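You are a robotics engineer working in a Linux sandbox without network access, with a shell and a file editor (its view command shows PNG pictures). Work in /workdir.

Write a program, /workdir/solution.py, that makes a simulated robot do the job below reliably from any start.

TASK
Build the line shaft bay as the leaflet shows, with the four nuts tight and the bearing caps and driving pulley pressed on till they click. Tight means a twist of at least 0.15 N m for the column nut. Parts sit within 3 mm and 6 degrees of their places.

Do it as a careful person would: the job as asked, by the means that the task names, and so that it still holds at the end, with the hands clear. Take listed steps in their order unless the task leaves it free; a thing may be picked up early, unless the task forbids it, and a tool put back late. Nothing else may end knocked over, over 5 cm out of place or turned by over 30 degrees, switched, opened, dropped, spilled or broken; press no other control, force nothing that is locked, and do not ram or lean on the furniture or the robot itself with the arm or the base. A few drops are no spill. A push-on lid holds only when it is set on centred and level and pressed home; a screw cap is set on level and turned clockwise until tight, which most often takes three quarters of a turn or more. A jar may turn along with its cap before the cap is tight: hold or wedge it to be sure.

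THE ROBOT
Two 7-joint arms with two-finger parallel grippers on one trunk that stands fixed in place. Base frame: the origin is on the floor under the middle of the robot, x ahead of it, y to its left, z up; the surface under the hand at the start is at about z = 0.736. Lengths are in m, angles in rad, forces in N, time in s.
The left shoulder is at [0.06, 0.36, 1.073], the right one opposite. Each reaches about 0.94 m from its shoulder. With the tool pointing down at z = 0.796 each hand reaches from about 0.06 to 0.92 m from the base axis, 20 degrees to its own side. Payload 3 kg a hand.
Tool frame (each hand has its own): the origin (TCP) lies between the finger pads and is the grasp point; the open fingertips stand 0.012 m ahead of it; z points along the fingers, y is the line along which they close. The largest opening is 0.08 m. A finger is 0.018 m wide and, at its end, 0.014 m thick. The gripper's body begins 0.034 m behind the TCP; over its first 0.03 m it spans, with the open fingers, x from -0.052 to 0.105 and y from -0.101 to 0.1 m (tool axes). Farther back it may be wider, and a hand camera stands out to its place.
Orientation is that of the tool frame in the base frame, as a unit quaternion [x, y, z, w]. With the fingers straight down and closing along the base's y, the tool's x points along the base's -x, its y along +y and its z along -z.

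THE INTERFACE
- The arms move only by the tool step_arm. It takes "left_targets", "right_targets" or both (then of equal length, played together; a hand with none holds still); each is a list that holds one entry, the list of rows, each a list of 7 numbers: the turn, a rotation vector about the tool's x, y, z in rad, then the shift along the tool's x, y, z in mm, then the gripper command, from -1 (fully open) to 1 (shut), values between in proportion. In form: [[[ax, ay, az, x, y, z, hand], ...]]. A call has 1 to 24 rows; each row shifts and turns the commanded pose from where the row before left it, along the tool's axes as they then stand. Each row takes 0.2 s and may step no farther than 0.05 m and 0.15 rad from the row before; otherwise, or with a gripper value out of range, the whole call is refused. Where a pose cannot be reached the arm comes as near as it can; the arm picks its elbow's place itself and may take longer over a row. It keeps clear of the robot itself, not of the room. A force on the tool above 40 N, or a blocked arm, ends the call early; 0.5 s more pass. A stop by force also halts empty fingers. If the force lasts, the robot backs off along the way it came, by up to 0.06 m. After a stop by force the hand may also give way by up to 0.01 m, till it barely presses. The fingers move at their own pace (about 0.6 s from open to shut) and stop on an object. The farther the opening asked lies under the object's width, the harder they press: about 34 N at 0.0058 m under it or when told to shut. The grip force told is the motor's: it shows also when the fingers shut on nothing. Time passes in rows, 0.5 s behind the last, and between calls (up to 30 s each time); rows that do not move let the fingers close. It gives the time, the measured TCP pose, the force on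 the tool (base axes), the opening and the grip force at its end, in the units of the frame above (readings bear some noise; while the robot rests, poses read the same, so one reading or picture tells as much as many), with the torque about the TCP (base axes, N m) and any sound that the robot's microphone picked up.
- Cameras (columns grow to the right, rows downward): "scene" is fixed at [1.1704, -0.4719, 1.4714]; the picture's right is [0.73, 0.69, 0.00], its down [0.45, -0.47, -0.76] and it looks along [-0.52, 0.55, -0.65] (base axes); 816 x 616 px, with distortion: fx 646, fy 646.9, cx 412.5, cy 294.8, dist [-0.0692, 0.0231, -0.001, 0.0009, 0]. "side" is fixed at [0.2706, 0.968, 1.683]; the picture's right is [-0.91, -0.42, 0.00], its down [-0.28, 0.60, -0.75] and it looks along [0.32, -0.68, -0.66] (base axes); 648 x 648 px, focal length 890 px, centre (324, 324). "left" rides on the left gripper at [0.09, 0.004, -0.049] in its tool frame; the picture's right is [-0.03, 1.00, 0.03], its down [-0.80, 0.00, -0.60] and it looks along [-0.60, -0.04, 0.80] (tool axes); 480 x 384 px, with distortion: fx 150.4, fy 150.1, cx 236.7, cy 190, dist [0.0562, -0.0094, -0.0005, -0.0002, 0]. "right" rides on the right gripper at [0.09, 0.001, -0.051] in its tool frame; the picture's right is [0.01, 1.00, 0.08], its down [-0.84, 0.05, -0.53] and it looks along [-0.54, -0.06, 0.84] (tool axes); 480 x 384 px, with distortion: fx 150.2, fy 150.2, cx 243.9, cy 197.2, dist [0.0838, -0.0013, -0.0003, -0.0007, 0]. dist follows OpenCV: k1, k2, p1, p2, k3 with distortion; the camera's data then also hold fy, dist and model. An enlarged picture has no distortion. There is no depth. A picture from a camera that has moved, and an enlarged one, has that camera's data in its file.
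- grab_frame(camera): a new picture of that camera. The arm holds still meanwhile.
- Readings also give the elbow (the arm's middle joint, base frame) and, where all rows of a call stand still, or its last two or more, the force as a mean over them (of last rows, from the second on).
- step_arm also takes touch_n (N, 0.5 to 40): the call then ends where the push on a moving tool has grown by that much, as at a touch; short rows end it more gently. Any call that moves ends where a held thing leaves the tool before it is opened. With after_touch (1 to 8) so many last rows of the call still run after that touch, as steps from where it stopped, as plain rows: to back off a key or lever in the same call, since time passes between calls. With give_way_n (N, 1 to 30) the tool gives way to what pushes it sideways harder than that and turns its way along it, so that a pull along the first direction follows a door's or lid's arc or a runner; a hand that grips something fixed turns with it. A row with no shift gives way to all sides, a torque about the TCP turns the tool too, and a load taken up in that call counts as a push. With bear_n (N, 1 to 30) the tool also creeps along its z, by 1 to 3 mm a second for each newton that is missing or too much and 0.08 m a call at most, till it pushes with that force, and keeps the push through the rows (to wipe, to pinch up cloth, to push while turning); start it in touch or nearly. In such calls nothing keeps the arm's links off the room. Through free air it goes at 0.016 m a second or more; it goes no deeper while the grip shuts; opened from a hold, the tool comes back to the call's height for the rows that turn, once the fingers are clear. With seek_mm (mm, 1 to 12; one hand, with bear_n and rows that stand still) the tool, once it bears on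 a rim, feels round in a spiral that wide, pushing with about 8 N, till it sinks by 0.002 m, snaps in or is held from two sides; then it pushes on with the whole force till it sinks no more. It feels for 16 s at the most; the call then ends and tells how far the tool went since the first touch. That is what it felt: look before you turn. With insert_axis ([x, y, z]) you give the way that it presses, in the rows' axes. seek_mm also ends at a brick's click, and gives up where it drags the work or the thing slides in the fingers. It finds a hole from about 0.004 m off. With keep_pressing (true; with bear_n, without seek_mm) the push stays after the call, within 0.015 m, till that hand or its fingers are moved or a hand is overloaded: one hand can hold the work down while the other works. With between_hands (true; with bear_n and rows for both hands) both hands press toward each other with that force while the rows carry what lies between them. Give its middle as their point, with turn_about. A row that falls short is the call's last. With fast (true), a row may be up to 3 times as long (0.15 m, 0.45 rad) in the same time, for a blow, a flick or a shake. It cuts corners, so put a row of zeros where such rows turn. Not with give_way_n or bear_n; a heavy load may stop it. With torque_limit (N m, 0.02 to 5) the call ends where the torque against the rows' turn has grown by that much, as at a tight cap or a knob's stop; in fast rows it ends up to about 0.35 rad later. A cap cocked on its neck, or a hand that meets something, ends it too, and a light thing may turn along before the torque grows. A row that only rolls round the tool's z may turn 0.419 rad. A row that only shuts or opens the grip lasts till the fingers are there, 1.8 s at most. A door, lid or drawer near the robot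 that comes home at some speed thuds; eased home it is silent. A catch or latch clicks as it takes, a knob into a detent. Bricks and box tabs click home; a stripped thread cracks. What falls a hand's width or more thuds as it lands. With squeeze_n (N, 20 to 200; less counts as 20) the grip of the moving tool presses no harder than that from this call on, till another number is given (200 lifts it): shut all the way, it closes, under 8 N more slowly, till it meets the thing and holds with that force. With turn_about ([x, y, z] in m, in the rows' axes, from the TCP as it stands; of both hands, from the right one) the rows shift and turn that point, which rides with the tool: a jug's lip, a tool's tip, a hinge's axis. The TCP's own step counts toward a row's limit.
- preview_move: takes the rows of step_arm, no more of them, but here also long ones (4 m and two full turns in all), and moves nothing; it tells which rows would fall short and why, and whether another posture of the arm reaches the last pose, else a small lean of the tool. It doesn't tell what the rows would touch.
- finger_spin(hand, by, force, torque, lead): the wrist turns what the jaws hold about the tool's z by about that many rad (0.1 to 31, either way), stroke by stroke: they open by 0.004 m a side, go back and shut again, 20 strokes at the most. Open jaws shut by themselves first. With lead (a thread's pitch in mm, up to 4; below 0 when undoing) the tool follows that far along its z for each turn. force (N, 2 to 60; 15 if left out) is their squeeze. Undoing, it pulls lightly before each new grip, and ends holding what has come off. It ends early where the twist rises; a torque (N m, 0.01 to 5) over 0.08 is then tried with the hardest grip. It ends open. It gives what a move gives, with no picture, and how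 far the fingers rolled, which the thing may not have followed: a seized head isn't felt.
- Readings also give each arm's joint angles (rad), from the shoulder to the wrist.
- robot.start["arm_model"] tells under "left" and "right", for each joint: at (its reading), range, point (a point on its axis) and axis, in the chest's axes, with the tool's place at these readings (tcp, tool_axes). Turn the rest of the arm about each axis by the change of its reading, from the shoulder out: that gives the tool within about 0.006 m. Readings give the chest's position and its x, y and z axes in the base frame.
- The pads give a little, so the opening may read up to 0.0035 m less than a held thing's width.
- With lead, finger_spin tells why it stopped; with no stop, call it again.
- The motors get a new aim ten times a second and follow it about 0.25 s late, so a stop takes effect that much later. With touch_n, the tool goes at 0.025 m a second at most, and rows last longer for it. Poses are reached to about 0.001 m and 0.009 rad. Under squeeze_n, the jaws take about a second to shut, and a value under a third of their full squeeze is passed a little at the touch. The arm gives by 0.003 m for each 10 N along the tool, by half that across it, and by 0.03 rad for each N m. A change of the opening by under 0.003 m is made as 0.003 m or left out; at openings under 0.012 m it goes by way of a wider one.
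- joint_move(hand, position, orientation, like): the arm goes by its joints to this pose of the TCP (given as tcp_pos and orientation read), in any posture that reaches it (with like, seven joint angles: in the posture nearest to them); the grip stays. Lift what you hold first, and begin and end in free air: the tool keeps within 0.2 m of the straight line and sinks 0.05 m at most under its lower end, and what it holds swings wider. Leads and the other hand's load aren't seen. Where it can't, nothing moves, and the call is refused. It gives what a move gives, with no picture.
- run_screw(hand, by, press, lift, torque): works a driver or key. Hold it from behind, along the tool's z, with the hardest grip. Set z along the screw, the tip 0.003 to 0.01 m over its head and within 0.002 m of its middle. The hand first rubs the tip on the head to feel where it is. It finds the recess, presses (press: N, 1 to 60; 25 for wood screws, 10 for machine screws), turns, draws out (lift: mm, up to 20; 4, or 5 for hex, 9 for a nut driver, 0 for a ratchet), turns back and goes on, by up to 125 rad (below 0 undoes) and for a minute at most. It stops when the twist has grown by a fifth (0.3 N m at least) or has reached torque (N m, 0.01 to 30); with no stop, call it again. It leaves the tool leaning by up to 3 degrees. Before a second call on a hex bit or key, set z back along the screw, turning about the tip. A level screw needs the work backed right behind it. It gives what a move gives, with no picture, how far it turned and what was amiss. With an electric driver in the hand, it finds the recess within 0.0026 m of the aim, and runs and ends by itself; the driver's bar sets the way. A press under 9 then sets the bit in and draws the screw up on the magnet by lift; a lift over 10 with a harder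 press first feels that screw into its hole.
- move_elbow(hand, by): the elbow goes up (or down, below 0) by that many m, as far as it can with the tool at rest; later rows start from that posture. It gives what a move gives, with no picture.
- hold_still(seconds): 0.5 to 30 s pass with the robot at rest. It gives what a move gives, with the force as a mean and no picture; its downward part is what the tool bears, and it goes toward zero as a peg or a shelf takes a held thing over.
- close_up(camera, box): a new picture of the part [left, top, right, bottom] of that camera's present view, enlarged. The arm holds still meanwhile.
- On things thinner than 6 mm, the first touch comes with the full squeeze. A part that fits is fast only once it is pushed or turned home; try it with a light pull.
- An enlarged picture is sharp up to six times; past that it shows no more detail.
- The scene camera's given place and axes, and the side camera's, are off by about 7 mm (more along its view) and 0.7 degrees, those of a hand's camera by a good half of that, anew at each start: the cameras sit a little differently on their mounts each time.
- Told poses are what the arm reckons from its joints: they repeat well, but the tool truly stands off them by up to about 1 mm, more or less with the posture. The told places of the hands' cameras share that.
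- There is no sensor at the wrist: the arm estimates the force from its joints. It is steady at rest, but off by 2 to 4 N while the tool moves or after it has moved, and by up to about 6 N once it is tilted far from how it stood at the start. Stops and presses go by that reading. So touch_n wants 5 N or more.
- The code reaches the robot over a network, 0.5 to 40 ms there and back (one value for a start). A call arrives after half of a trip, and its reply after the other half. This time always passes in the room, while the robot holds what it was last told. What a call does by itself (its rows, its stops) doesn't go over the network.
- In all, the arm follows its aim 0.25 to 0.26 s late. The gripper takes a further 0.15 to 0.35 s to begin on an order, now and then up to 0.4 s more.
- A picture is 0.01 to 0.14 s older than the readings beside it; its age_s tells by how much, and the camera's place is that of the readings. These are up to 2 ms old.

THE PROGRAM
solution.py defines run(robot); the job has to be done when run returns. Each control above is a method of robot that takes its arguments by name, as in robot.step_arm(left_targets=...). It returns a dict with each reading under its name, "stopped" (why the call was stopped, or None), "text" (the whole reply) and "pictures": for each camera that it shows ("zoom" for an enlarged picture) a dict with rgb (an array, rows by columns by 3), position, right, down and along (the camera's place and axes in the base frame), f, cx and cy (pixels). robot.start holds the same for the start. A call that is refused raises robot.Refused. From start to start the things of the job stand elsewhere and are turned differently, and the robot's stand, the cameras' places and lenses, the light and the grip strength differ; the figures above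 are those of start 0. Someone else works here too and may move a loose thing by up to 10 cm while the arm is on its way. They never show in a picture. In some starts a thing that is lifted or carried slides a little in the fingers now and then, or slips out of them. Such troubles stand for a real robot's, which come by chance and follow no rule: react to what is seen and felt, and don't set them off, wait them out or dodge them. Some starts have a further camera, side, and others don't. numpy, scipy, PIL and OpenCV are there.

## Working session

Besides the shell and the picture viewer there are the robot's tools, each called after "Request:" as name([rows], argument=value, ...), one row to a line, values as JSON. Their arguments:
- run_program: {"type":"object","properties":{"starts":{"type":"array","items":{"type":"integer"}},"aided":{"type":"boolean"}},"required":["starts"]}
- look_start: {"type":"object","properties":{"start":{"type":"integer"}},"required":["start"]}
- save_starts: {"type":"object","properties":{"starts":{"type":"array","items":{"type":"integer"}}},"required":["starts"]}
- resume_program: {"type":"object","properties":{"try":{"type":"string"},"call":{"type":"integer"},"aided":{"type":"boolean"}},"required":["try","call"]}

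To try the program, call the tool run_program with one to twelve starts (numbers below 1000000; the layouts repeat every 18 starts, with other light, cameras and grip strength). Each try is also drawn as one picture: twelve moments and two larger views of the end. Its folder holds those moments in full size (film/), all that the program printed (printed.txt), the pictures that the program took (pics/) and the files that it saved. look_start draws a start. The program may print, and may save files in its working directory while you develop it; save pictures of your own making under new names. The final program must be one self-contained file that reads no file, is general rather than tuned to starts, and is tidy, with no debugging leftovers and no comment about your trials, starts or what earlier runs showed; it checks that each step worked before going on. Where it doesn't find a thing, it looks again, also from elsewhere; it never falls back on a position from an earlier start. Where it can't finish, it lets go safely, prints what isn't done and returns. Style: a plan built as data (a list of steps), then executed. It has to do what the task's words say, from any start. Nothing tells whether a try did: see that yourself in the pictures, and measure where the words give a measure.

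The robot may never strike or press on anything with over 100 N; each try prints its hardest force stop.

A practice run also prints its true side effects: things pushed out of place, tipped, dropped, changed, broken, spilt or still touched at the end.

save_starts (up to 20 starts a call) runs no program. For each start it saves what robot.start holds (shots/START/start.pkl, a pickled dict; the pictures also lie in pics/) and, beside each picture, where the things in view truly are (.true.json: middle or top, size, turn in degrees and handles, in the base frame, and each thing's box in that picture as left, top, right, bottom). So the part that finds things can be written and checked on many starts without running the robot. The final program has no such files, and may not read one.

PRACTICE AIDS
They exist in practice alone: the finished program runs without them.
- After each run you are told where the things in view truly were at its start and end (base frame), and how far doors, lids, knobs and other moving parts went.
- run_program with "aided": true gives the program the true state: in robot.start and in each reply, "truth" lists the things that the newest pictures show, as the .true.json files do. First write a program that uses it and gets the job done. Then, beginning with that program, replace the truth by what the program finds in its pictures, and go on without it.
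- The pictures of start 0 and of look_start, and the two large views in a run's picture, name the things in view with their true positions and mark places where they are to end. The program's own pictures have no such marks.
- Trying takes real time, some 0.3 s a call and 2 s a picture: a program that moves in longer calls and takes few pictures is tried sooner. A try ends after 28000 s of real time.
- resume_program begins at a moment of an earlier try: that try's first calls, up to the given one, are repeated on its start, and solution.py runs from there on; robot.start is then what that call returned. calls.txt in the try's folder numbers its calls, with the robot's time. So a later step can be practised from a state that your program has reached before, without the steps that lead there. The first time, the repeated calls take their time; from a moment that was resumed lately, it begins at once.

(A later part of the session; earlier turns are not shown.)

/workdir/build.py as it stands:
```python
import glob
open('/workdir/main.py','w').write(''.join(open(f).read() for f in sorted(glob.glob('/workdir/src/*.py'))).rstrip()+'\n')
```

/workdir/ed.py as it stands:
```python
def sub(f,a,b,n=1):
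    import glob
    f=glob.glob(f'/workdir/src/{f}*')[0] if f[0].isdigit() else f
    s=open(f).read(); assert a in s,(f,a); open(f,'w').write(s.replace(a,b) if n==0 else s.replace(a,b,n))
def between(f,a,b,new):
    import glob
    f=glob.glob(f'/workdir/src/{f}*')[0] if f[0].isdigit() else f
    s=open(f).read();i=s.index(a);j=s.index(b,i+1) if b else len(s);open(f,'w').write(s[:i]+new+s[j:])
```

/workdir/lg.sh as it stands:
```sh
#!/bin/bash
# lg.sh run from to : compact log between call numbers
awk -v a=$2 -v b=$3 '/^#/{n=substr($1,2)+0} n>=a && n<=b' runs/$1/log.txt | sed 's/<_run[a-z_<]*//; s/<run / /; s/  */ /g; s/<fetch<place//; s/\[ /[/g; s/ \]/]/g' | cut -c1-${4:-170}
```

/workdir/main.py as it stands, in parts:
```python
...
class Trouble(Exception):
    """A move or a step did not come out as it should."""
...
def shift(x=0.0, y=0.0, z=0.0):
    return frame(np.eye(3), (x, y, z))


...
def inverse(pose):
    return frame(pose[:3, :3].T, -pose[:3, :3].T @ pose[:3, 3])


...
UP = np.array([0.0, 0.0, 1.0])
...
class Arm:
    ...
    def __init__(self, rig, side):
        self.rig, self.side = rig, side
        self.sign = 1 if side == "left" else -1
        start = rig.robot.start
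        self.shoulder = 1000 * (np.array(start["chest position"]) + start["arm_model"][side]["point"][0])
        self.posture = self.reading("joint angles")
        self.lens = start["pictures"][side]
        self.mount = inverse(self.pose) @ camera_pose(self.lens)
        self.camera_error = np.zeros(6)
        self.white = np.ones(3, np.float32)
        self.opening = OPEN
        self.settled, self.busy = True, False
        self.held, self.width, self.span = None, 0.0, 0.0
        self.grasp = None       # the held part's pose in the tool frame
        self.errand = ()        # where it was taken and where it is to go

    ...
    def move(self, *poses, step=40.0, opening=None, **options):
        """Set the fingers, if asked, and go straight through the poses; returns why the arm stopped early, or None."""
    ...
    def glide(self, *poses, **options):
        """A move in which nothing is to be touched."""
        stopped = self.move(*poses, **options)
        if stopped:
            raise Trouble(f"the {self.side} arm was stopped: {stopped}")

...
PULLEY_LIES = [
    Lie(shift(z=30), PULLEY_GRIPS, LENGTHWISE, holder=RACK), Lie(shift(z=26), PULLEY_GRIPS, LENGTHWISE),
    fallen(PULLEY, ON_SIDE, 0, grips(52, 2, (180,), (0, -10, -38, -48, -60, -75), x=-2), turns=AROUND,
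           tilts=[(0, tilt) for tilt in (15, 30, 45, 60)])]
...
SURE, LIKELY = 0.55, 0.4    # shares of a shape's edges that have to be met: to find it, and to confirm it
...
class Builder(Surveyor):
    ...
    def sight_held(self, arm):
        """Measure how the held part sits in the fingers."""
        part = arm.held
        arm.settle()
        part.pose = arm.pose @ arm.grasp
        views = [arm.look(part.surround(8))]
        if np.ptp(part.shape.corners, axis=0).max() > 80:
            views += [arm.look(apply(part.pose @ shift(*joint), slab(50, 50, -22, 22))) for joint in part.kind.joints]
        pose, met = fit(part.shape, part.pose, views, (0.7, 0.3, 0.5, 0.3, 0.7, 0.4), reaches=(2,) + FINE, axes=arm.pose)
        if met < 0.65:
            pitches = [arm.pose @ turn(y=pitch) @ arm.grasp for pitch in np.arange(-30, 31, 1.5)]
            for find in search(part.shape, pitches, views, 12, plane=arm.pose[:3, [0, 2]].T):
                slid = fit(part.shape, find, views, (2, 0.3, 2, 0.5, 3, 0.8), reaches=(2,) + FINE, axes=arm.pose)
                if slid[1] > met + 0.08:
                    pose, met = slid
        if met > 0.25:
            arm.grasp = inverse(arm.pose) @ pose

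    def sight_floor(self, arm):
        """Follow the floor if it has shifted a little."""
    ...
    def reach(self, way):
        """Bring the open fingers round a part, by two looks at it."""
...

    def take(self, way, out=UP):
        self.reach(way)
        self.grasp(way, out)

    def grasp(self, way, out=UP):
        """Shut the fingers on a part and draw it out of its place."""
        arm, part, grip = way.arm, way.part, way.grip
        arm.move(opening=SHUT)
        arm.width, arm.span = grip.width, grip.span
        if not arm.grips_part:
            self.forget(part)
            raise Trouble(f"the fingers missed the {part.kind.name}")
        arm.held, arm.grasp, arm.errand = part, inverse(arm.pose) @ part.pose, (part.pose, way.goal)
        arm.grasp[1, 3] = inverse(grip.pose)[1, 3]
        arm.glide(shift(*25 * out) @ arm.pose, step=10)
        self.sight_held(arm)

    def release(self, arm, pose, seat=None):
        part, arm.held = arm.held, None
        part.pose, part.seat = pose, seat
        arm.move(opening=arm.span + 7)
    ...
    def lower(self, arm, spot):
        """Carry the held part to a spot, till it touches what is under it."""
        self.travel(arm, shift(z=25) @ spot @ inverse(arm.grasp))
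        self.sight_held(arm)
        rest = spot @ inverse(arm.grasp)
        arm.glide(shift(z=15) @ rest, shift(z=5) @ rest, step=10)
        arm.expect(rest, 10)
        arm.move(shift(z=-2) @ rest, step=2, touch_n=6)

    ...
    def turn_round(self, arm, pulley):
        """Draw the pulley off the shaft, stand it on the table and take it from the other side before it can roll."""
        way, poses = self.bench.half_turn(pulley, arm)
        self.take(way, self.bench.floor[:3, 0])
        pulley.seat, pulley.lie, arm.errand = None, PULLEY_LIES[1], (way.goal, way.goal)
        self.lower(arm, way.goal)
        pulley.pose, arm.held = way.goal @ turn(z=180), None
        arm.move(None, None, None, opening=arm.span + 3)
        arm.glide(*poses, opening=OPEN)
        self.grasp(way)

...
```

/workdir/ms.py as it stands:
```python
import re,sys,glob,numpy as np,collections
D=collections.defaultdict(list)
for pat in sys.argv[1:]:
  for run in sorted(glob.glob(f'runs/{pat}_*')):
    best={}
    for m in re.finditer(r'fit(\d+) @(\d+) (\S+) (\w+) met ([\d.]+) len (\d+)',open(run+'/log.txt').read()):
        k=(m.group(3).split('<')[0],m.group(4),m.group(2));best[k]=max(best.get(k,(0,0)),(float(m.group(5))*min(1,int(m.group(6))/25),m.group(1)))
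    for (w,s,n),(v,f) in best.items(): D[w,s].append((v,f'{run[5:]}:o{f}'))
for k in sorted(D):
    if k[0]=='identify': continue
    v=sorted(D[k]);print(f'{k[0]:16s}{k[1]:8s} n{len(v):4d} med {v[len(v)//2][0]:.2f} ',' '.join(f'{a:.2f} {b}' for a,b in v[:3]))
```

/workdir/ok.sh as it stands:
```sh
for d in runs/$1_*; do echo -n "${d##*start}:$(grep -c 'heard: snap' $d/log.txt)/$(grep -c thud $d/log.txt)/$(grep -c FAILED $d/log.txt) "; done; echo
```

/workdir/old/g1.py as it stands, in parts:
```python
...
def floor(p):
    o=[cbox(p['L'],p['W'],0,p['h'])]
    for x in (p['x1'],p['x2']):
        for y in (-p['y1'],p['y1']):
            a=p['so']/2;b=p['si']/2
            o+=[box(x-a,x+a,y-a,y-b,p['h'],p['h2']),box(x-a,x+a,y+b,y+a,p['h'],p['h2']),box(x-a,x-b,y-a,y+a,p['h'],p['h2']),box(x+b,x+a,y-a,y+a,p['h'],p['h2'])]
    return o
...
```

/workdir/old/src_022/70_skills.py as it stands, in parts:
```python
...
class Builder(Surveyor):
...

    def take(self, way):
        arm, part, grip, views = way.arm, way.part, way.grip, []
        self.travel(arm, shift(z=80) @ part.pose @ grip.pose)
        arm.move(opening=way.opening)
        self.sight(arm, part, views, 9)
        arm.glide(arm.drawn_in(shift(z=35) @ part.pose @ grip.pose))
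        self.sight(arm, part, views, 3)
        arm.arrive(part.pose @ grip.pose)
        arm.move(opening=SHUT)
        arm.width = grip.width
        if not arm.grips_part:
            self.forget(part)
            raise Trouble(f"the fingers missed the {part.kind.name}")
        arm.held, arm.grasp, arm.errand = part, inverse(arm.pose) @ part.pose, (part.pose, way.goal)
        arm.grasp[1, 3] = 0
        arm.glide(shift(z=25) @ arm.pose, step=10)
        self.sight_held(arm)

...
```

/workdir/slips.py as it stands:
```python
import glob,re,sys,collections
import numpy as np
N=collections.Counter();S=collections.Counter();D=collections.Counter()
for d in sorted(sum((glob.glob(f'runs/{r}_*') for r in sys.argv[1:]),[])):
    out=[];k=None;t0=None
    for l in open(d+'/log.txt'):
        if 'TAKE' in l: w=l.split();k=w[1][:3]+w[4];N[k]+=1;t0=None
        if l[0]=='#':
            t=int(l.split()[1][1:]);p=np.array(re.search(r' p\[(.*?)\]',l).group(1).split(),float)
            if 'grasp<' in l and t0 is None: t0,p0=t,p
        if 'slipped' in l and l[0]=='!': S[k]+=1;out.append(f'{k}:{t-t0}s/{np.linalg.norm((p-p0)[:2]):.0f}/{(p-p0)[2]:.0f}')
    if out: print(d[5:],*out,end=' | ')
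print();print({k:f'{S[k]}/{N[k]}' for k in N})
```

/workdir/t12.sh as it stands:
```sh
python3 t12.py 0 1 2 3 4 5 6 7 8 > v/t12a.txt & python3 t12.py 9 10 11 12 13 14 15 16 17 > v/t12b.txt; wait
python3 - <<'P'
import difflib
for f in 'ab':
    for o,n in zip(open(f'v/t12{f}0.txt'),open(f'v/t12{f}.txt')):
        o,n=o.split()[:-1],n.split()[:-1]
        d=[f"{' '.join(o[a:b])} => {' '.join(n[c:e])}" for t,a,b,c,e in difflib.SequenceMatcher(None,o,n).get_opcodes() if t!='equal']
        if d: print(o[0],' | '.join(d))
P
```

View /workdir/v/a.png

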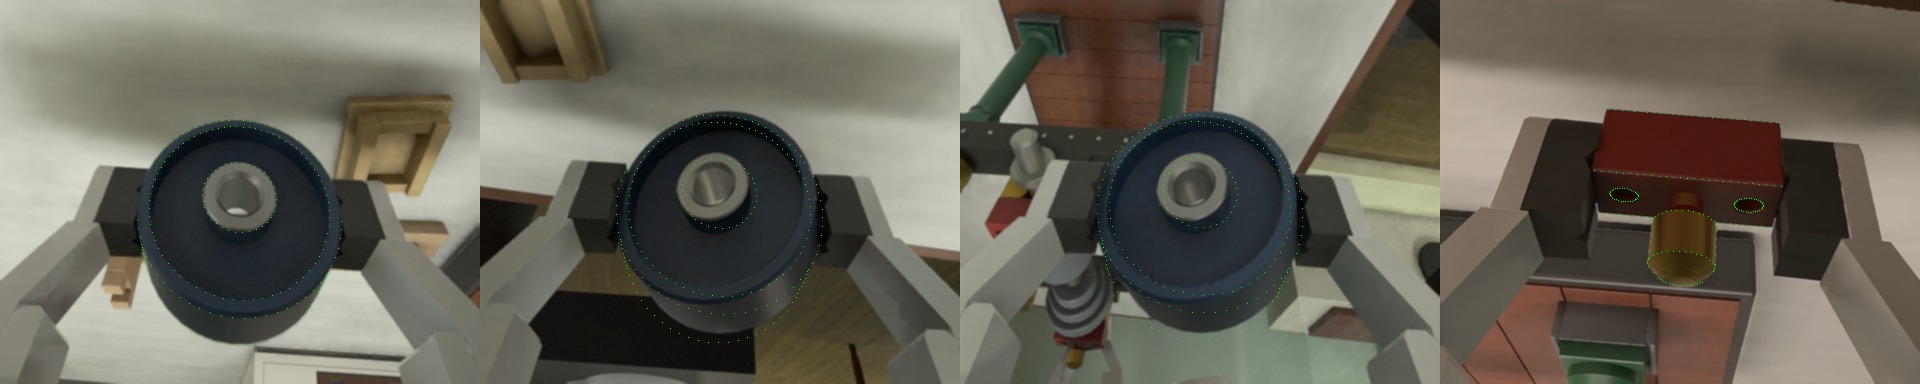

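```bash
cd /workdir && for r in 032 034 035; do python3 ms.py $r | grep sight_held | awk '{printf "%s %s; ",$2,$7}'; echo; done; cat > e_.py <<'E'
from ed import *
sub('70','''"""Measure how the held part sits in the fingers."""''','''"""Measure how the held part sits in the fingers; returns whether it was made out there."""''')
sub('70','''        if met > 0.25:
            arm.grasp = inverse(arm.pose) @ pose
''','''        if met > 0.25:
            arm.grasp = inverse(arm.pose) @ pose
        return met > LIKELY
''')
sub('70','''        arm.glide(shift(*25 * out) @ arm.pose, step=10)
        self.sight_held(arm)
''','''        arm.glide(shift(*25 * out) @ arm.pose, step=10)
        if part.seat is not None:
            part.seat, part.lie, arm.errand = None, part.kind.lies[1], (way.goal, way.goal)
        if not self.sight_held(arm):
            raise Trouble(f"the {part.kind.name} sits askew in the fingers")
''')
sub('70','''        pulley.seat, pulley.lie, arm.errand = None, PULLEY_LIES[1], (way.goal, way.goal)
''','')
sub('70','arm.move(shift(z=-2) @ rest, step=2, touch_n=6)','arm.move(shift(z=-1) @ rest, step=2, touch_n=6)')
E
echo
```

```text
BEARING 0.71; CAP 0.41; COLUMN 0.57; GIRDER 0.63; NUT 0.62; PULLEY 0.75; SHAFT 0.64; 
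BEARING 0.74; CAP 0.76; COLUMN 0.60; GIRDER 0.64; NUT 0.74; PULLEY 0.77; SHAFT 0.60; 
BEARING 0.68; CAP 0.74; COLUMN 0.62; GIRDER 0.62; NUT 0.75; PULLEY 0.78; SHAFT 0.58; 
```

```bash
cd /workdir && cat > e_.py <<'E'
from ed import *
sub('70','''"""Measure how the held part sits in the fingers."""''','''"""Measure how the held part sits in the fingers; returns whether it was made out there."""''')
sub('70','''        if met > 0.25:
            arm.grasp = inverse(arm.pose) @ pose
''','''        if met > 0.25:
            arm.grasp = inverse(arm.pose) @ pose
        return met > LIKELY
''')
sub('70','''        arm.glide(shift(*25 * out) @ arm.pose, step=10)
        self.sight_held(arm)
''','''        arm.glide(shift(*25 * out) @ arm.pose, step=10)
        if not self.sight_held(arm):
            raise Trouble(f"the {part.kind.name} sits askew in the fingers")
''')
sub('70','''        arm.held, arm.grasp, arm.errand = part, inverse(arm.pose) @ part.pose, (part.pose, way.goal)
''','''        arm.held, arm.errand = part, (part.pose if out is UP else way.goal, way.goal)
        arm.grasp = inverse(arm.pose) @ part.pose
''')
sub('70','''    def take(self, way, out=UP):
        self.reach(way)
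        self.grasp(way, out)''','''    def take(self, way):
        self.reach(way)
        self.grasp(way)''')
sub('70','''        self.take(way, self.bench.floor[:3, 0])
        pulley.seat, pulley.lie, arm.errand = None, PULLEY_LIES[1], (way.goal, way.goal)
''','''        self.reach(way)
        pulley.seat, pulley.lie = None, PULLEY_LIES[1]
        self.grasp(way, self.bench.floor[:3, 0])
''')
sub('40','# where it was taken and where it is to go','# where it can be put back and where it is to go')
sub('70','arm.move(shift(z=-2) @ rest, step=2, touch_n=6)','arm.move(shift(z=-1) @ rest, step=2, touch_n=6)')
E
python3 e_.py && python3 build.py && python3 -m pyflakes main.py 2>&1 | head -3; cp -r src old/src_042
```

```text
python3.13: No module named pyflakes
```

Request:
run_program(starts=[74,75,76,77,78,79,80,81,82,83,84,85])

```text
start 74: the program ran to its end; ended at 1390 s after 962 calls; force stops 0; side effects: none; picture: runs/042_start74/film.png
truly, at the start (base frame, m): bay floor middle [0.79, 0.14, 0.751], turned -73.0 degrees; bay column middle [0.73, 0.358, 0.803], turned -37.0 degrees; bay column middle [0.842, 0.407, 0.803], turned -58.0 degrees; bay column middle [0.882, 0.002, 0.803], turned -105.0 degrees; bay column middle [0.93, -0.096, 0.803], turned -65.0 degrees; bay girder middle [0.602, 0.428, 0.747], turned -97.0 degrees; shaft bearing middle [0.663, 0.36, 0.751], turned -80.0 degrees; bay girder middle [0.586, 0.562, 0.747], turned -77.0 degrees; shaft bearing middle [0.513, 0.34, 0.751], turned 85.0 degrees; line shaft middle [0.826, -0.127, 0.769], turned -175.0 degrees; column nut middle [0.624, 0.146, 0.744], turned -66.0 degrees; column nut middle [0.622, 0.235, 0.744], turned -77.0 degrees; column nut middle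 [0.614, 0.01, 0.744], turned -94.0 degrees; column nut middle [0.682, 0.033, 0.744], turned -36.0 degrees; bearing cap middle [0.588, 0.345, 0.748], turned -65.0 degrees; bearing cap middle [0.713, 0.457, 0.748], turned 138.0 degrees
truly, at the end (base frame, m): bay floor middle [0.79, 0.14, 0.751], turned -73.0 degrees; bay column middle [0.82, 0.228, 0.823], turned -73.0 degrees; bay column middle [0.865, 0.086, 0.823], turned 18.0 degrees; bay column middle [0.716, 0.195, 0.823], turned -74.0 degrees; bay column middle [0.761, 0.052, 0.823], turned -74.0 degrees; bay girder middle [0.768, 0.211, 0.872], turned -72.0 degrees; shaft bearing middle [0.768, 0.211, 0.892], turned -72.0 degrees; bay girder middle [0.814, 0.068, 0.872], turned -72.0 degrees; shaft bearing middle [0.814, 0.068, 0.892], turned 108.0 degrees; line shaft middle [0.795, 0.127, 0.894], turned 18.0 degrees; column nut middle [0.716, 0.195, 0.885], turned -91.0 degrees; column nut middle [0.82, 0.228, 0.885], turned -89.0 degrees; column nut middle [0.761, 0.052, 0.885], turned -104.0 degrees; column nut middle [0.865, 0.086, 0.885], turned -51.0 degrees; bearing cap middle [0.814, 0.068, 0.912], turned -72.0 degrees; bearing cap middle [0.768, 0.211, 0.912], turned 108.0 degrees
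calls 962 real 1781

start 75: the program ran to its end; ended at 1664 s after 1184 calls; force stops 0; side effects: none; picture: runs/042_start75/film.png
truly, at the start (base frame, m): bay floor middle [0.779, -0.114, 0.763], turned -100.0 degrees; bay column middle [0.85, 0.065, 0.815], turned -90.0 degrees; bay column middle [0.869, 0.136, 0.815], turned -67.0 degrees; bay column middle [0.879, -0.299, 0.815], turned -139.0 degrees; bay column middle [0.826, -0.415, 0.815], turned -102.0 degrees; bay girder middle [0.693, 0.229, 0.76], turned -94.0 degrees; shaft bearing middle [0.737, 0.087, 0.763], turned -67.0 degrees; bay girder middle [0.761, 0.368, 0.76], turned -91.0 degrees; shaft bearing middle [0.643, 0.079, 0.763], turned -63.0 degrees; line shaft middle [0.728, -0.445, 0.781], turned -162.0 degrees; column nut middle [0.589, -0.085, 0.756], turned -92.0 degrees; column nut middle [0.635, 0.028, 0.756], turned -124.0 degrees; column nut middle [0.619, -0.147, 0.756], turned -97.0 degrees; column nut middle [0.602, -0.267, 0.756], turned -87.0 degrees; bearing cap middle [0.799, 0.134, 0.76], turned -74.0 degrees; bearing cap middle [0.631, 0.135, 0.76], turned -95.0 degrees
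truly, at the end (base frame, m): bay floor middle [0.779, -0.114, 0.763], turned -100.0 degrees; bay column middle [0.738, -0.031, 0.835], turned -101.0 degrees; bay column middle [0.712, -0.179, 0.835], turned -102.0 degrees; bay column middle [0.846, -0.05, 0.835], turned 169.0 degrees; bay column middle [0.82, -0.198, 0.835], turned -101.0 degrees; bay girder middle [0.793, -0.04, 0.885], turned 81.0 degrees; shaft bearing middle [0.766, -0.188, 0.904], turned 80.0 degrees; bay girder middle [0.766, -0.188, 0.885], turned 81.0 degrees; shaft bearing middle [0.793, -0.04, 0.904], turned -100.0 degrees; line shaft middle [0.777, -0.128, 0.906], turned 170.0 degrees; column nut middle [0.846, -0.05, 0.897], turned -131.0 degrees; column nut middle [0.738, -0.031, 0.897], turned -180.0 degrees; column nut middle [0.712, -0.179, 0.897], turned -94.0 degrees; column nut middle [0.82, -0.198, 0.897], turned -98.0 degrees; bearing cap middle [0.766, -0.188, 0.924], turned 80.0 degrees; bearing cap middle [0.793, -0.04, 0.924], turned -100.0 degrees
calls 1184 real 2040

start 76: the program ran to its end; ended at 1801 s after 1243 calls; force stops 0; side effects: none; picture: runs/042_start76/film.png
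truly, at the start (base frame, m): bay floor middle [0.784, 0.012, 0.761], turned -76.0 degrees; bay column middle [0.858, 0.271, 0.813], turned -77.0 degrees; bay column middle [0.88, 0.359, 0.813], turned -48.0 degrees; bay column middle [0.853, -0.134, 0.813], turned -65.0 degrees; bay column middle [0.958, -0.219, 0.813], turned -68.0 degrees; bay girder middle [0.663, 0.397, 0.758], turned -47.0 degrees; shaft bearing middle [0.779, 0.269, 0.761], turned -87.0 degrees; bay girder middle [0.617, 0.471, 0.758], turned -62.0 degrees; shaft bearing middle [0.773, 0.216, 0.761], turned -94.0 degrees; line shaft middle [0.76, -0.291, 0.779], turned -162.0 degrees; column nut middle [0.639, 0.055, 0.754], turned -74.0 degrees; column nut middle [0.576, 0.111, 0.754], turned -61.0 degrees; column nut middle [0.625, -0.019, 0.754], turned -67.0 degrees; column nut middle [0.661, -0.063, 0.754], turned -41.0 degrees; bearing cap middle [0.585, 0.237, 0.758], turned -57.0 degrees; bearing cap middle [0.69, 0.188, 0.758], turned -67.0 degrees
truly, at the end (base frame, m): bay floor middle [0.784, 0.012, 0.761], turned -76.0 degrees; bay column middle [0.819, 0.098, 0.833], turned -77.0 degrees; bay column middle [0.713, 0.071, 0.833], turned -77.0 degrees; bay column middle [0.856, -0.047, 0.833], turned -76.0 degrees; bay column middle [0.75, -0.074, 0.833], turned -77.0 degrees; bay girder middle [0.767, 0.084, 0.883], turned -75.0 degrees; shaft bearing middle [0.804, -0.061, 0.902], turned -76.0 degrees; bay girder middle [0.803, -0.061, 0.883], turned 105.0 degrees; shaft bearing middle [0.767, 0.084, 0.902], turned -75.0 degrees; line shaft middle [0.788, -0.001, 0.904], turned -166.0 degrees; column nut middle [0.819, 0.098, 0.895], turned -108.0 degrees; column nut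 middle [0.713, 0.071, 0.895], turned -81.0 degrees; column nut middle [0.75, -0.074, 0.895], turned -90.0 degrees; column nut middle [0.856, -0.047, 0.895], turned -79.0 degrees; bearing cap middle [0.804, -0.061, 0.922], turned -76.0 degrees; bearing cap middle [0.767, 0.084, 0.922], turned -75.0 degrees
1057 driving pulley: the pulley sits askew in the fingers
calls 1243 real 2287

start 77: the program ran to its end; ended at 1545 s after 1094 calls; force stops 0; side effects: none; picture: runs/042_start77/film.png
truly, at the start (base frame, m): bay floor middle [0.769, -0.215, 0.764], turned -97.0 degrees; bay column middle [0.75, -0.044, 0.816], turned -109.0 degrees; bay column middle [0.84, 0.028, 0.816], turned -116.0 degrees; bay column middle [0.817, -0.412, 0.816], turned -117.0 degrees; bay column middle [0.775, -0.447, 0.816], turned -74.0 degrees; bay girder middle [0.759, 0.156, 0.76], turned -99.0 degrees; shaft bearing middle [0.647, -0.002, 0.764], turned -93.0 degrees; bay girder middle [0.769, 0.224, 0.76], turned -99.0 degrees; shaft bearing middle [0.798, 0.1, 0.764], turned -89.0 degrees; line shaft middle [0.66, -0.471, 0.782], turned 177.0 degrees; column nut middle [0.559, -0.12, 0.757], turned -131.0 degrees; column nut middle [0.641, -0.112, 0.757], turned -116.0 degrees; column nut middle [0.635, -0.205, 0.757], turned -150.0 degrees; column nut middle [0.53, -0.169, 0.757], turned -80.0 degrees; bearing cap middle [0.629, 0.082, 0.761], turned -77.0 degrees; bearing cap middle [0.715, 0.01, 0.761], turned -103.0 degrees
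truly, at the end (base frame, m): bay floor middle [0.769, -0.215, 0.764], turned -97.0 degrees; bay column middle [0.833, -0.147, 0.836], turned 172.0 degrees; bay column middle [0.706, -0.283, 0.836], turned -98.0 degrees; bay column middle [0.724, -0.134, 0.836], turned -8.0 degrees; bay column middle [0.815, -0.296, 0.836], turned -98.0 degrees; bay girder middle [0.779, -0.141, 0.885], turned 84.0 degrees; shaft bearing middle [0.78, -0.141, 0.905], turned -97.0 degrees; bay girder middle [0.761, -0.289, 0.885], turned 84.0 degrees; shaft bearing middle [0.76, -0.289, 0.905], turned 83.0 degrees; line shaft middle [0.768, -0.228, 0.907], turned 173.0 degrees; column nut middle [0.724, -0.134, 0.898], turned -155.0 degrees; column nut middle [0.833, -0.147, 0.898], turned -127.0 degrees; column nut middle [0.815, -0.296, 0.898], turned -144.0 degrees; column nut middle [0.706, -0.283, 0.898], turned -117.0 degrees; bearing cap middle [0.76, -0.289, 0.924], turned -97.0 degrees; bearing cap middle [0.78, -0.141, 0.924], turned -97.0 degrees
calls 1094 real 1969

start 78: the program ran to its end; ended at 1284 s after 1103 calls; force stops 0; side effects: none; picture: runs/042_start78/film.png
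truly, at the start (base frame, m): bay floor middle [0.751, -0.05, 0.759], turned -85.0 degrees; bay column middle [0.83, 0.154, 0.811], turned -123.0 degrees; bay column middle [0.881, 0.275, 0.811], turned -138.0 degrees; bay column middle [0.913, -0.196, 0.811], turned -66.0 degrees; bay column middle [0.831, -0.217, 0.811], turned -70.0 degrees; bay girder middle [0.703, 0.312, 0.756], turned -85.0 degrees; shaft bearing middle [0.69, 0.176, 0.759], turned -89.0 degrees; bay girder middle [0.735, 0.447, 0.756], turned -69.0 degrees; shaft bearing middle [0.825, 0.197, 0.759], turned -94.0 degrees; line shaft middle [0.746, -0.325, 0.777], turned 165.0 degrees; column nut middle [0.558, 0.013, 0.752], turned -113.0 degrees; column nut middle [0.567, 0.086, 0.752], turned -84.0 degrees; column nut middle [0.566, -0.05, 0.752], turned -54.0 degrees; column nut middle [0.584, -0.159, 0.752], turned -92.0 degrees; bearing cap middle [0.725, 0.251, 0.756], turned -88.0 degrees; bearing cap middle [0.564, 0.227, 0.756], turned -99.0 degrees
truly, at the end (base frame, m): bay floor middle [0.751, -0.05, 0.759], turned -85.0 degrees; bay column middle [0.799, 0.03, 0.831], turned -85.0 degrees; bay column middle [0.881, 0.275, 0.811], turned -138.0 degrees; bay column middle [0.913, -0.196, 0.811], turned -66.0 degrees; bay column middle [0.743, -0.14, 0.782], turned 71.0 degrees; bay girder middle [0.703, 0.312, 0.756], turned -85.0 degrees; shaft bearing middle [0.69, 0.176, 0.759], turned -89.0 degrees; bay girder middle [0.735, 0.447, 0.756], turned -69.0 degrees; shaft bearing middle [0.825, 0.197, 0.759], turned -94.0 degrees; line shaft middle [0.746, -0.326, 0.777], turned 165.0 degrees; column nut middle [0.558, 0.013, 0.752], turned -113.0 degrees; column nut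 middle [0.567, 0.086, 0.752], turned -84.0 degrees; column nut middle [0.566, -0.05, 0.752], turned -54.0 degrees; column nut middle [0.584, -0.159, 0.752], turned -92.0 degrees; bearing cap middle [0.725, 0.251, 0.756], turned -88.0 degrees; bearing cap middle [0.564, 0.227, 0.756], turned -99.0 degrees
173 far right column: the column slipped out of the fingers
329 far right column: a column is not to be seen
485 far right column: a column is not to be seen
640 far right column: a column is not to be seen
795 far right column: a column is not to be seen
948 far right column: a column is not to be seen
1101 far right column: a column is not to be seen
1101 FAILED 3
calls 1103 real 979

start 79: the program ran to its end; ended at 1482 s after 1099 calls; force stops 0; side effects: none; picture: runs/042_start79/film.png
truly, at the start (base frame, m): bay floor middle [0.733, -0.265, 0.749], turned -114.0 degrees; bay column middle [0.842, -0.059, 0.801], turned -87.0 degrees; bay column middle [0.91, 0.048, 0.801], turned -74.0 degrees; bay column middle [0.798, -0.475, 0.801], turned -92.0 degrees; bay column middle [0.868, -0.503, 0.801], turned -84.0 degrees; bay girder middle [0.785, 0.088, 0.746], turned -101.0 degrees; shaft bearing middle [0.697, -0.046, 0.749], turned -129.0 degrees; bay girder middle [0.875, 0.215, 0.746], turned -96.0 degrees; shaft bearing middle [0.762, -0.022, 0.749], turned -113.0 degrees; line shaft middle [0.629, -0.583, 0.767], turned 155.0 degrees; column nut middle [0.567, -0.143, 0.742], turned -116.0 degrees; column nut middle [0.588, -0.089, 0.742], turned -92.0 degrees; column nut middle [0.551, -0.186, 0.742], turned -119.0 degrees; column nut middle [0.578, -0.282, 0.742], turned -75.0 degrees; bearing cap middle [0.724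, 0.042, 0.746], turned -81.0 degrees; bearing cap middle [0.662, 0.014, 0.746], turned -74.0 degrees
truly, at the end (base frame, m): bay floor middle [0.733, -0.265, 0.749], turned -114.0 degrees; bay column middle [0.713, -0.174, 0.821], turned -25.0 degrees; bay column middle [0.653, -0.312, 0.821], turned -115.0 degrees; bay column middle [0.814, -0.218, 0.821], turned -25.0 degrees; bay column middle [0.753, -0.355, 0.821], turned -114.0 degrees; bay girder middle [0.764, -0.197, 0.871], turned 67.0 degrees; shaft bearing middle [0.763, -0.197, 0.89], turned -113.0 degrees; bay girder middle [0.703, -0.334, 0.871], turned 67.0 degrees; shaft bearing middle [0.703, -0.334, 0.89], turned -113.0 degrees; line shaft middle [0.728, -0.276, 0.892], turned 156.0 degrees; column nut middle [0.814, -0.218, 0.883], turned -143.0 degrees; column nut middle [0.713, -0.174, 0.883], turned -118.0 degrees; column nut middle [0.653, -0.312, 0.883], turned -159.0 degrees; column nut middle [0.753, -0.355, 0.883], turned -71.0 degrees; bearing cap middle [0.703, -0.334, 0.91], turned -113.0 degrees; bearing cap middle [0.763, -0.197, 0.91], turned -114.0 degrees
calls 1099 real 1874

start 80: the program ran to its end; ended at 1375 s after 946 calls; force stops 0; side effects: none; picture: runs/042_start80/film.png
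truly, at the start (base frame, m): bay floor middle [0.774, 0.131, 0.757], turned -81.0 degrees; bay column middle [0.741, 0.316, 0.809], turned -87.0 degrees; bay column middle [0.757, 0.387, 0.809], turned -57.0 degrees; bay column middle [0.889, -0.038, 0.809], turned -114.0 degrees; bay column middle [0.883, -0.124, 0.809], turned -109.0 degrees; bay girder middle [0.547, 0.427, 0.753], turned -76.0 degrees; shaft bearing middle [0.67, 0.347, 0.757], turned -76.0 degrees; bay girder middle [0.514, 0.522, 0.753], turned -67.0 degrees; shaft bearing middle [0.559, 0.159, 0.757], turned 95.0 degrees; line shaft middle [0.809, -0.161, 0.775], turned -176.0 degrees; column nut middle [0.643, 0.125, 0.75], turned -68.0 degrees; column nut middle [0.599, 0.216, 0.75], turned -97.0 degrees; column nut middle [0.606, 0.072, 0.75], turned -76.0 degrees; column nut middle [0.586, -0.023, 0.75], turned -47.0 degrees; bearing cap middle [0.708, 0.458, 0.754], turned 66.0 degrees; bearing cap middle [0.596, 0.393, 0.754], turned -61.0 degrees
truly, at the end (base frame, m): bay floor middle [0.774, 0.131, 0.757], turned -81.0 degrees; bay column middle [0.839, 0.065, 0.829], turned -83.0 degrees; bay column middle [0.817, 0.214, 0.829], turned 7.0 degrees; bay column middle [0.731, 0.049, 0.829], turned -83.0 degrees; bay column middle [0.708, 0.197, 0.829], turned -83.0 degrees; bay girder middle [0.763, 0.205, 0.878], turned -81.0 degrees; shaft bearing middle [0.764, 0.204, 0.898], turned -81.0 degrees; bay girder middle [0.786, 0.057, 0.878], turned -81.0 degrees; shaft bearing middle [0.785, 0.057, 0.898], turned 99.0 degrees; line shaft middle [0.776, 0.118, 0.9], turned 8.0 degrees; column nut middle [0.708, 0.197, 0.891], turned -124.0 degrees; column nut middle [0.817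, 0.214, 0.891], turned -121.0 degrees; column nut middle [0.839, 0.065, 0.891], turned -99.0 degrees; column nut middle [0.731, 0.049, 0.891], turned -56.0 degrees; bearing cap middle [0.785, 0.057, 0.918], turned -81.0 degrees; bearing cap middle [0.764, 0.204, 0.918], turned -81.0 degrees
calls 946 real 1782

start 81: the program ran to its end; ended at 1509 s after 1086 calls; force stops 0; side effects: none; picture: runs/042_start81/film.png
truly, at the start (base frame, m): bay floor middle [0.738, -0.06, 0.748], turned -80.0 degrees; bay column middle [0.819, 0.11, 0.799], turned -87.0 degrees; bay column middle [0.807, 0.188, 0.799], turned -65.0 degrees; bay column middle [0.798, -0.269, 0.799], turned -58.0 degrees; bay column middle [0.919, -0.358, 0.799], turned -84.0 degrees; bay girder middle [0.74, 0.282, 0.744], turned -102.0 degrees; shaft bearing middle [0.737, 0.154, 0.747], turned 68.0 degrees; bay girder middle [0.771, 0.384, 0.744], turned -79.0 degrees; shaft bearing middle [0.702, 0.244, 0.747], turned -101.0 degrees; line shaft middle [0.703, -0.392, 0.765], turned -171.0 degrees; column nut middle [0.594, -0.001, 0.741], turned -86.0 degrees; column nut middle [0.593, 0.049, 0.741], turned -94.0 degrees; column nut middle [0.627, -0.22, 0.741], turned -67.0 degrees; column nut middle [0.562, -0.188, 0.741], turned -66.0 degrees; bearing cap middle [0.691, 0.113, 0.744], turned 79.0 degrees; bearing cap middle [0.624, 0.084, 0.744], turned -127.0 degrees
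truly, at the end (base frame, m): bay floor middle [0.738, -0.06, 0.748], turned -80.0 degrees; bay column middle [0.671, 0.004, 0.819], turned -82.0 degrees; bay column middle [0.78, 0.023, 0.819], turned -81.0 degrees; bay column middle [0.805, -0.125, 0.819], turned -81.0 degrees; bay column middle [0.697, -0.144, 0.819], turned -82.0 degrees; bay girder middle [0.726, 0.014, 0.869], turned -79.0 degrees; shaft bearing middle [0.726, 0.013, 0.888], turned 101.0 degrees; bay girder middle [0.752, -0.134, 0.869], turned 101.0 degrees; shaft bearing middle [0.751, -0.134, 0.888], turned -80.0 degrees; line shaft middle [0.741, -0.074, 0.89], turned -170.0 degrees; column nut middle [0.697, -0.144, 0.881], turned -113.0 degrees; column nut middle [0.78, 0.023, 0.881], turned -135.0 degrees; column nut middle [0.805, -0.125, 0.881], turned 26.0 degrees; column nut middle [0.671, 0.004, 0.881], turned -76.0 degrees; bearing cap middle [0.726, 0.013, 0.908], turned 101.0 degrees; bearing cap middle [0.751, -0.134, 0.908], turned -81.0 degrees
731 right bearing: the bearing slipped out of the fingers
calls 1086 real 1883

start 82: the program ran to its end; ended at 1607 s after 1126 calls; force stops 0; side effects: none; picture: runs/042_start82/film.png
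truly, at the start (base frame, m): bay floor middle [0.738, -0.098, 0.755], turned -89.0 degrees; bay column middle [0.839, 0.058, 0.807], turned -114.0 degrees; bay column middle [0.803, 0.108, 0.807], turned -116.0 degrees; bay column middle [0.846, -0.269, 0.807], turned -66.0 degrees; bay column middle [0.928, -0.372, 0.807], turned -53.0 degrees; bay girder middle [0.802, 0.229, 0.751], turned -86.0 degrees; shaft bearing middle [0.674, 0.07, 0.755], turned -110.0 degrees; bay girder middle [0.814, 0.362, 0.751], turned -138.0 degrees; shaft bearing middle [0.84, 0.164, 0.755], turned -52.0 degrees; line shaft middle [0.696, -0.36, 0.773], turned 165.0 degrees; column nut middle [0.581, -0.059, 0.748], turned -74.0 degrees; column nut middle [0.579, 0.041, 0.748], turned -130.0 degrees; column nut middle [0.554, -0.155, 0.748], turned -134.0 degrees; column nut middle [0.565, -0.259, 0.748], turned -74.0 degrees; bearing cap middle [0.755, 0.142, 0.752], turned -96.0 degrees; bearing cap middle [0.648, 0.118, 0.752], turned -87.0 degrees
truly, at the end (base frame, m): bay floor middle [0.738, -0.098, 0.755], turned -89.0 degrees; bay column middle [0.682, -0.024, 0.827], turned -91.0 degrees; bay column middle [0.794, -0.172, 0.827], turned 90.0 degrees; bay column middle [0.792, -0.022, 0.827], turned -90.0 degrees; bay column middle [0.685, -0.174, 0.827], turned -90.0 degrees; bay girder middle [0.738, -0.024, 0.876], turned -88.0 degrees; shaft bearing middle [0.738, -0.023, 0.896], turned -89.0 degrees; bay girder middle [0.74, -0.174, 0.876], turned 91.0 degrees; shaft bearing middle [0.74, -0.174, 0.896], turned 91.0 degrees; line shaft middle [0.739, -0.111, 0.898], turned -179.0 degrees; column nut middle [0.792, -0.022, 0.889], turned -89.0 degrees;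 column nut middle [0.682, -0.024, 0.889], turned -163.0 degrees; column nut middle [0.794, -0.172, 0.889], turned -165.0 degrees; column nut middle [0.685, -0.174, 0.889], turned -92.0 degrees; bearing cap middle [0.74, -0.174, 0.916], turned 90.0 degrees; bearing cap middle [0.738, -0.023, 0.916], turned -89.0 degrees
calls 1126 real 2014

start 83: the program ran to its end; ended at 1569 s after 1062 calls; force stops 0; side effects: none; picture: runs/042_start83/film.png
truly, at the start (base frame, m): bay floor middle [0.745, -0.092, 0.758], turned -73.0 degrees; bay column middle [0.824, 0.066, 0.81], turned -79.0 degrees; bay column middle [0.833, 0.13, 0.81], turned -97.0 degrees; bay column middle [0.869, -0.349, 0.81], turned -96.0 degrees; bay column middle [0.836, -0.42, 0.81], turned -57.0 degrees; bay girder middle [0.823, 0.187, 0.754], turned -93.0 degrees; shaft bearing middle [0.677, 0.052, 0.757], turned -66.0 degrees; bay girder middle [0.817, 0.3, 0.754], turned -109.0 degrees; shaft bearing middle [0.693, 0.136, 0.757], turned -105.0 degrees; line shaft middle [0.715, -0.445, 0.775], turned 154.0 degrees; column nut middle [0.549, -0.089, 0.751], turned -73.0 degrees; column nut middle [0.574, 0.026, 0.751], turned -64.0 degrees; column nut middle [0.564, -0.201, 0.751], turned -85.0 degrees; column nut middle [0.539, -0.254, 0.751], turned -83.0 degrees; bearing cap middle [0.756, 0.133, 0.755], turned -123.0 degrees; bearing cap middle [0.636, 0.15, 0.755], turned -55.0 degrees
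truly, at the end (base frame, m): bay floor middle [0.745, -0.092, 0.758], turned -73.0 degrees; bay column middle [0.671, -0.036, 0.83], turned -164.0 degrees; bay column middle [0.714, -0.18, 0.83], turned -165.0 degrees; bay column middle [0.819, -0.148, 0.83], turned -74.0 degrees; bay column middle [0.776, -0.004, 0.83], turned -74.0 degrees; bay girder middle [0.724, -0.021, 0.879], turned -72.0 degrees; shaft bearing middle [0.724, -0.021, 0.898], turned -73.0 degrees; bay girder middle [0.768, -0.164, 0.879], turned 107.0 degrees; shaft bearing middle [0.768, -0.164, 0.898], turned -73.0 degrees; line shaft middle [0.749, -0.104, 0.9], turned -163.0 degrees; column nut middle [0.671, -0.036, 0.892], turned -89.0 degrees; column nut middle [0.776, -0.004, 0.892], turned -79.0 degrees; column nut middle [0.819, -0.148, 0.892], turned -100.0 degrees; column nut middle [0.714, -0.18, 0.892], turned -129.0 degrees; bearing cap middle [0.768, -0.164, 0.918], turned 107.0 degrees; bearing cap middle [0.724, -0.021, 0.918], turned -72.0 degrees
253 left girder: the girder is not where it was
calls 1062 real 1976

start 84: the program ran to its end; ended at 1944 s after 1259 calls; force stops 0; side effects: none; picture: runs/042_start84/film.png
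truly, at the start (base frame, m): bay floor middle [0.802, 0.139, 0.764], turned -94.0 degrees; bay column middle [0.793, 0.332, 0.816], turned -47.0 degrees; bay column middle [0.788, 0.447, 0.816], turned -79.0 degrees; bay column middle [0.869, -0.055, 0.816], turned -80.0 degrees; bay column middle [0.935, -0.113, 0.816], turned -101.0 degrees; bay girder middle [0.7, 0.475, 0.761], turned -62.0 degrees; shaft bearing middle [0.627, 0.359, 0.764], turned -71.0 degrees; bay girder middle [0.58, 0.614, 0.761], turned -86.0 degrees; shaft bearing middle [0.575, 0.282, 0.764], turned 101.0 degrees; line shaft middle [0.811, -0.175, 0.782], turned -173.0 degrees; column nut middle [0.657, 0.158, 0.757], turned -63.0 degrees; column nut middle [0.6, 0.247, 0.757], turned -97.0 degrees; column nut middle [0.567, 0.114, 0.757], turned -110.0 degrees; column nut middle [0.754, -0.031, 0.757], turned -35.0 degrees; bearing cap middle [0.644, 0.198, 0.761], turned -78.0 degrees; bearing cap middle [0.733, 0.399, 0.761], turned 98.0 degrees
truly, at the end (base frame, m): bay floor middle [0.802, 0.139, 0.764], turned -94.0 degrees; bay column middle [0.862, 0.21, 0.836], turned -5.0 degrees; bay column middle [0.852, 0.061, 0.836], turned -95.0 degrees; bay column middle [0.753, 0.218, 0.836], turned -6.0 degrees; bay column middle [0.742, 0.068, 0.836], turned -96.0 degrees; bay girder middle [0.808, 0.214, 0.886], turned -93.0 degrees; shaft bearing middle [0.809, 0.214, 0.905], turned -93.0 degrees; bay girder middle [0.798, 0.064, 0.886], turned -93.0 degrees; shaft bearing middle [0.798, 0.064, 0.905], turned 86.0 degrees; line shaft middle [0.803, 0.127, 0.907], turned -4.0 degrees; column nut middle [0.852, 0.061, 0.898], turned -77.0 degrees; column nut middle [0.862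, 0.21, 0.898], turned -102.0 degrees; column nut middle [0.753, 0.218, 0.898], turned -117.0 degrees; column nut middle [0.742, 0.068, 0.898], turned 35.0 degrees; bearing cap middle [0.798, 0.064, 0.925], turned -95.0 degrees; bearing cap middle [0.809, 0.214, 0.925], turned 88.0 degrees
180 far left column: the column slipped out of the fingers
1093 driving pulley: the pulley slipped out of the fingers
1122 driving pulley: the pulley slipped out of the fingers
calls 1259 real 2341

start 85: the program ran to its end; ended at 1475 s after 1068 calls; force stops 0; side effects: none; picture: runs/042_start85/film.png
truly, at the start (base frame, m): bay floor middle [0.75, -0.132, 0.754], turned -79.0 degrees; bay column middle [0.784, 0.083, 0.805], turned -104.0 degrees; bay column middle [0.917, 0.079, 0.805], turned -88.0 degrees; bay column middle [0.895, -0.272, 0.805], turned -71.0 degrees; bay column middle [0.851, -0.385, 0.805], turned -95.0 degrees; bay girder middle [0.709, 0.201, 0.75], turned -101.0 degrees; shaft bearing middle [0.691, 0.09, 0.753], turned -80.0 degrees; bay girder middle [0.664, 0.286, 0.75], turned -84.0 degrees; shaft bearing middle [0.859, 0.199, 0.753], turned -73.0 degrees; line shaft middle [0.672, -0.419, 0.771], turned -170.0 degrees; column nut middle [0.547, -0.09, 0.747], turned -132.0 degrees; column nut middle [0.634, 0.041, 0.747], turned -121.0 degrees; column nut middle [0.588, -0.127, 0.747], turned -116.0 degrees; column nut middle [0.614, -0.217, 0.747], turned -128.0 degrees; bearing cap middle [0.562, -0.014, 0.75], turned -99.0 degrees; bearing cap middle [0.571, 0.103, 0.75], turned -91.0 degrees
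truly, at the end (base frame, m): bay floor middle [0.75, -0.132, 0.754], turned -79.0 degrees; bay column middle [0.682, -0.068, 0.825], turned -171.0 degrees; bay column middle [0.71, -0.216, 0.825], turned -81.0 degrees; bay column middle [0.818, -0.195, 0.825], turned -81.0 degrees; bay column middle [0.79, -0.048, 0.825], turned -80.0 degrees; bay girder middle [0.737, -0.058, 0.875], turned -78.0 degrees; shaft bearing middle [0.737, -0.058, 0.894], turned -79.0 degrees; bay girder middle [0.764, -0.205, 0.875], turned 101.0 degrees; shaft bearing middle [0.765, -0.205, 0.894], turned -79.0 degrees; line shaft middle [0.753, -0.144, 0.896], turned -169.0 degrees; column nut middle [0.71, -0.216, 0.887], turned -173.0 degrees; column nut middle [0.682, -0.068, 0.887], turned -147.0 degrees; column nut middle [0.79, -0.048, 0.887], turned -142.0 degrees; column nut middle [0.818, -0.195, 0.887], turned -155.0 degrees; bearing cap middle [0.765, -0.205, 0.914], turned -80.0 degrees; bearing cap middle [0.737, -0.058, 0.914], turned -79.0 degrees
740 right bearing: the bearing is not where it was
calls 1068 real 1813
```

```bash
cd /workdir; sh ok.sh 042; python3 slips.py 042 | head -1; ./lg.sh 042_start78 170 182 130 | grep -v "fit"; ./lg.sh 042_start76 1049 1057 130 | awk '!s[$2 $3]++'; grep -E "^#.*look<scan" runs/042_start78/log.txt | sed -n 4,12p | cut -c1-62
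```

```text
74:3/0/0 75:3/0/0 76:3/0/0 77:3/0/0 78:0/0/1 79:3/0/0 80:3/0/0 81:3/0/0 82:3/0/0 83:3/0/0 84:3/1/0 85:3/0/0 
042_start78 colw24:3s/1/81 | 042_start81 beaw32:5s/133/41 | 042_start84 colw24:1s/1/26 pulw52:22s/156/27 pulw52:9s/86/222 | 
#170 t197 hold r sight_held<grasp<take p[831. -218.4 874.4] F[0.4 -3. -1.5] M0.00 g23.4/40 
#173 t198 step r go<travel<line_up p[831. -218.7 930.7] F[0. -4.2 0.5] M-0.15 g0.0/31 J[0.2 0.8 0. 1.3 0. 0.9 -0.2] | stopped in r
!! far right column: the column slipped out of the fingers
#174 t200 step r let_go<recover p[830.8 -218.9 970.4] F[0.9 -3. -0.3] M-0.19 g8.0/0 
#175 t201 step r go<travel<stands p[830.7 -218.8 1045.2] F[0. -1.8 -0.7] M-0.11 g8.0/0 J[0.2 0.7 0. 1.1 0. 1.1 -0.2]
#176 t203 step r go<travel<stands p[739.9 -279.6 1044.8] F[0.4 -1.7 0.5] M-0.10 g8.0/0 J[0.1 0.8 -0. 0.9 0.1 1.8 0.1]
#177 t204 step r stands<find_parts<recover p[739.8 -279.5 1045.1] F[2.3 -2.1 0.8] M-0.27 g80.0/0 
#178 t206 hold r look<scan<find_parts p[739.8 -279.5 1045.1] F[2.3 -2.1 0.8] M-0.27 g80.0/0 
#180 t207 step r go<travel<stands p[739.9 -280.2 986.] F[-0.7 -3.8 0.3] M-0.27 g80.0/0 J[0.1 0.8 -0. 1.1 0. 1.6 0.1]
#181 t208 hold r look<scan<find_parts p[739.7 -280.5 984.9] F[0.5 -3.1 -1.2] M0.03 g80.0/0 
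#1050 t1588 step r lower<turn_round<press_on p[623.3 -180.2 782.5] F[-1.1 -1.4 0.1] M0.26 g51.1/35 
#1051 t1589 step r lower<turn_round<press_on {'touch_n': 6} p[623.4 -180. 776.5] F[-0.6 -1.9 -0.2] M-0.16 g51.1/36 
#1052 t1591 step r turn_round<press_on p[623.4 -179.8 775.9] F[-0.6 -1.6 -0.5] M-0.02 g55.1/0 
#1053 t1594 step r turn_round<press_on p[624.2 -180.5 777.4] F[0.1 -1.5 1.6] M-0.07 g79.9/0 
#1054 t1596 step r grasp<turn_round<press_on p[624.2 -180.3 777.6] F[-0.6 -1.9 0.9] M-0.02 g52.2/36 
#1055 t1597 step r grasp<turn_round<press_on p[623.4 -180.8 802.3] F[-0.5 -0.7 -2.3] M-0.05 g52.2/36 
#1056 t1598 hold r sight_held<grasp<turn_round p[623.3 -180.8 802.4] F[-0.8 -0.1 -2.] M-0.05 g52.2/36 
 fit297 @1057 sight_held<grasp<turn_round PULLEY met 0.35 len 211 x [0.25 -0.15 -0.26 0.02 0.05 -0.05]
!! driving pulley: the pulley sits askew in the fingers
#107 t122 hold r look<scan<find_parts  p[ 640.1 -429.6 1044.6]
#113 t130 hold l look<scan<find_parts  p[ 740.1  279.4 1044.8]
#120 t138 hold r look<scan<find_parts  p[ 739.6 -279.4 1045.8]
#178 t206 hold r look<scan<find_parts  p[ 739.8 -279.5 1045.1]
#181 t208 hold r look<scan<find_parts  p[ 739.7 -280.5  984.9]
#185 t211 hold r look<scan<find_parts  p[ 650.1 -280.8 1045.1]
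#188 t214 hold r look<scan<find_parts  p[ 639.9 -129.3 1044.3]
#195 t226 hold l look<scan<find_parts  p[ 683.2   20.  1044.3]
#202 t239 hold r look<scan<find_parts  p[ 682.3  -20.2 1046.3]
```

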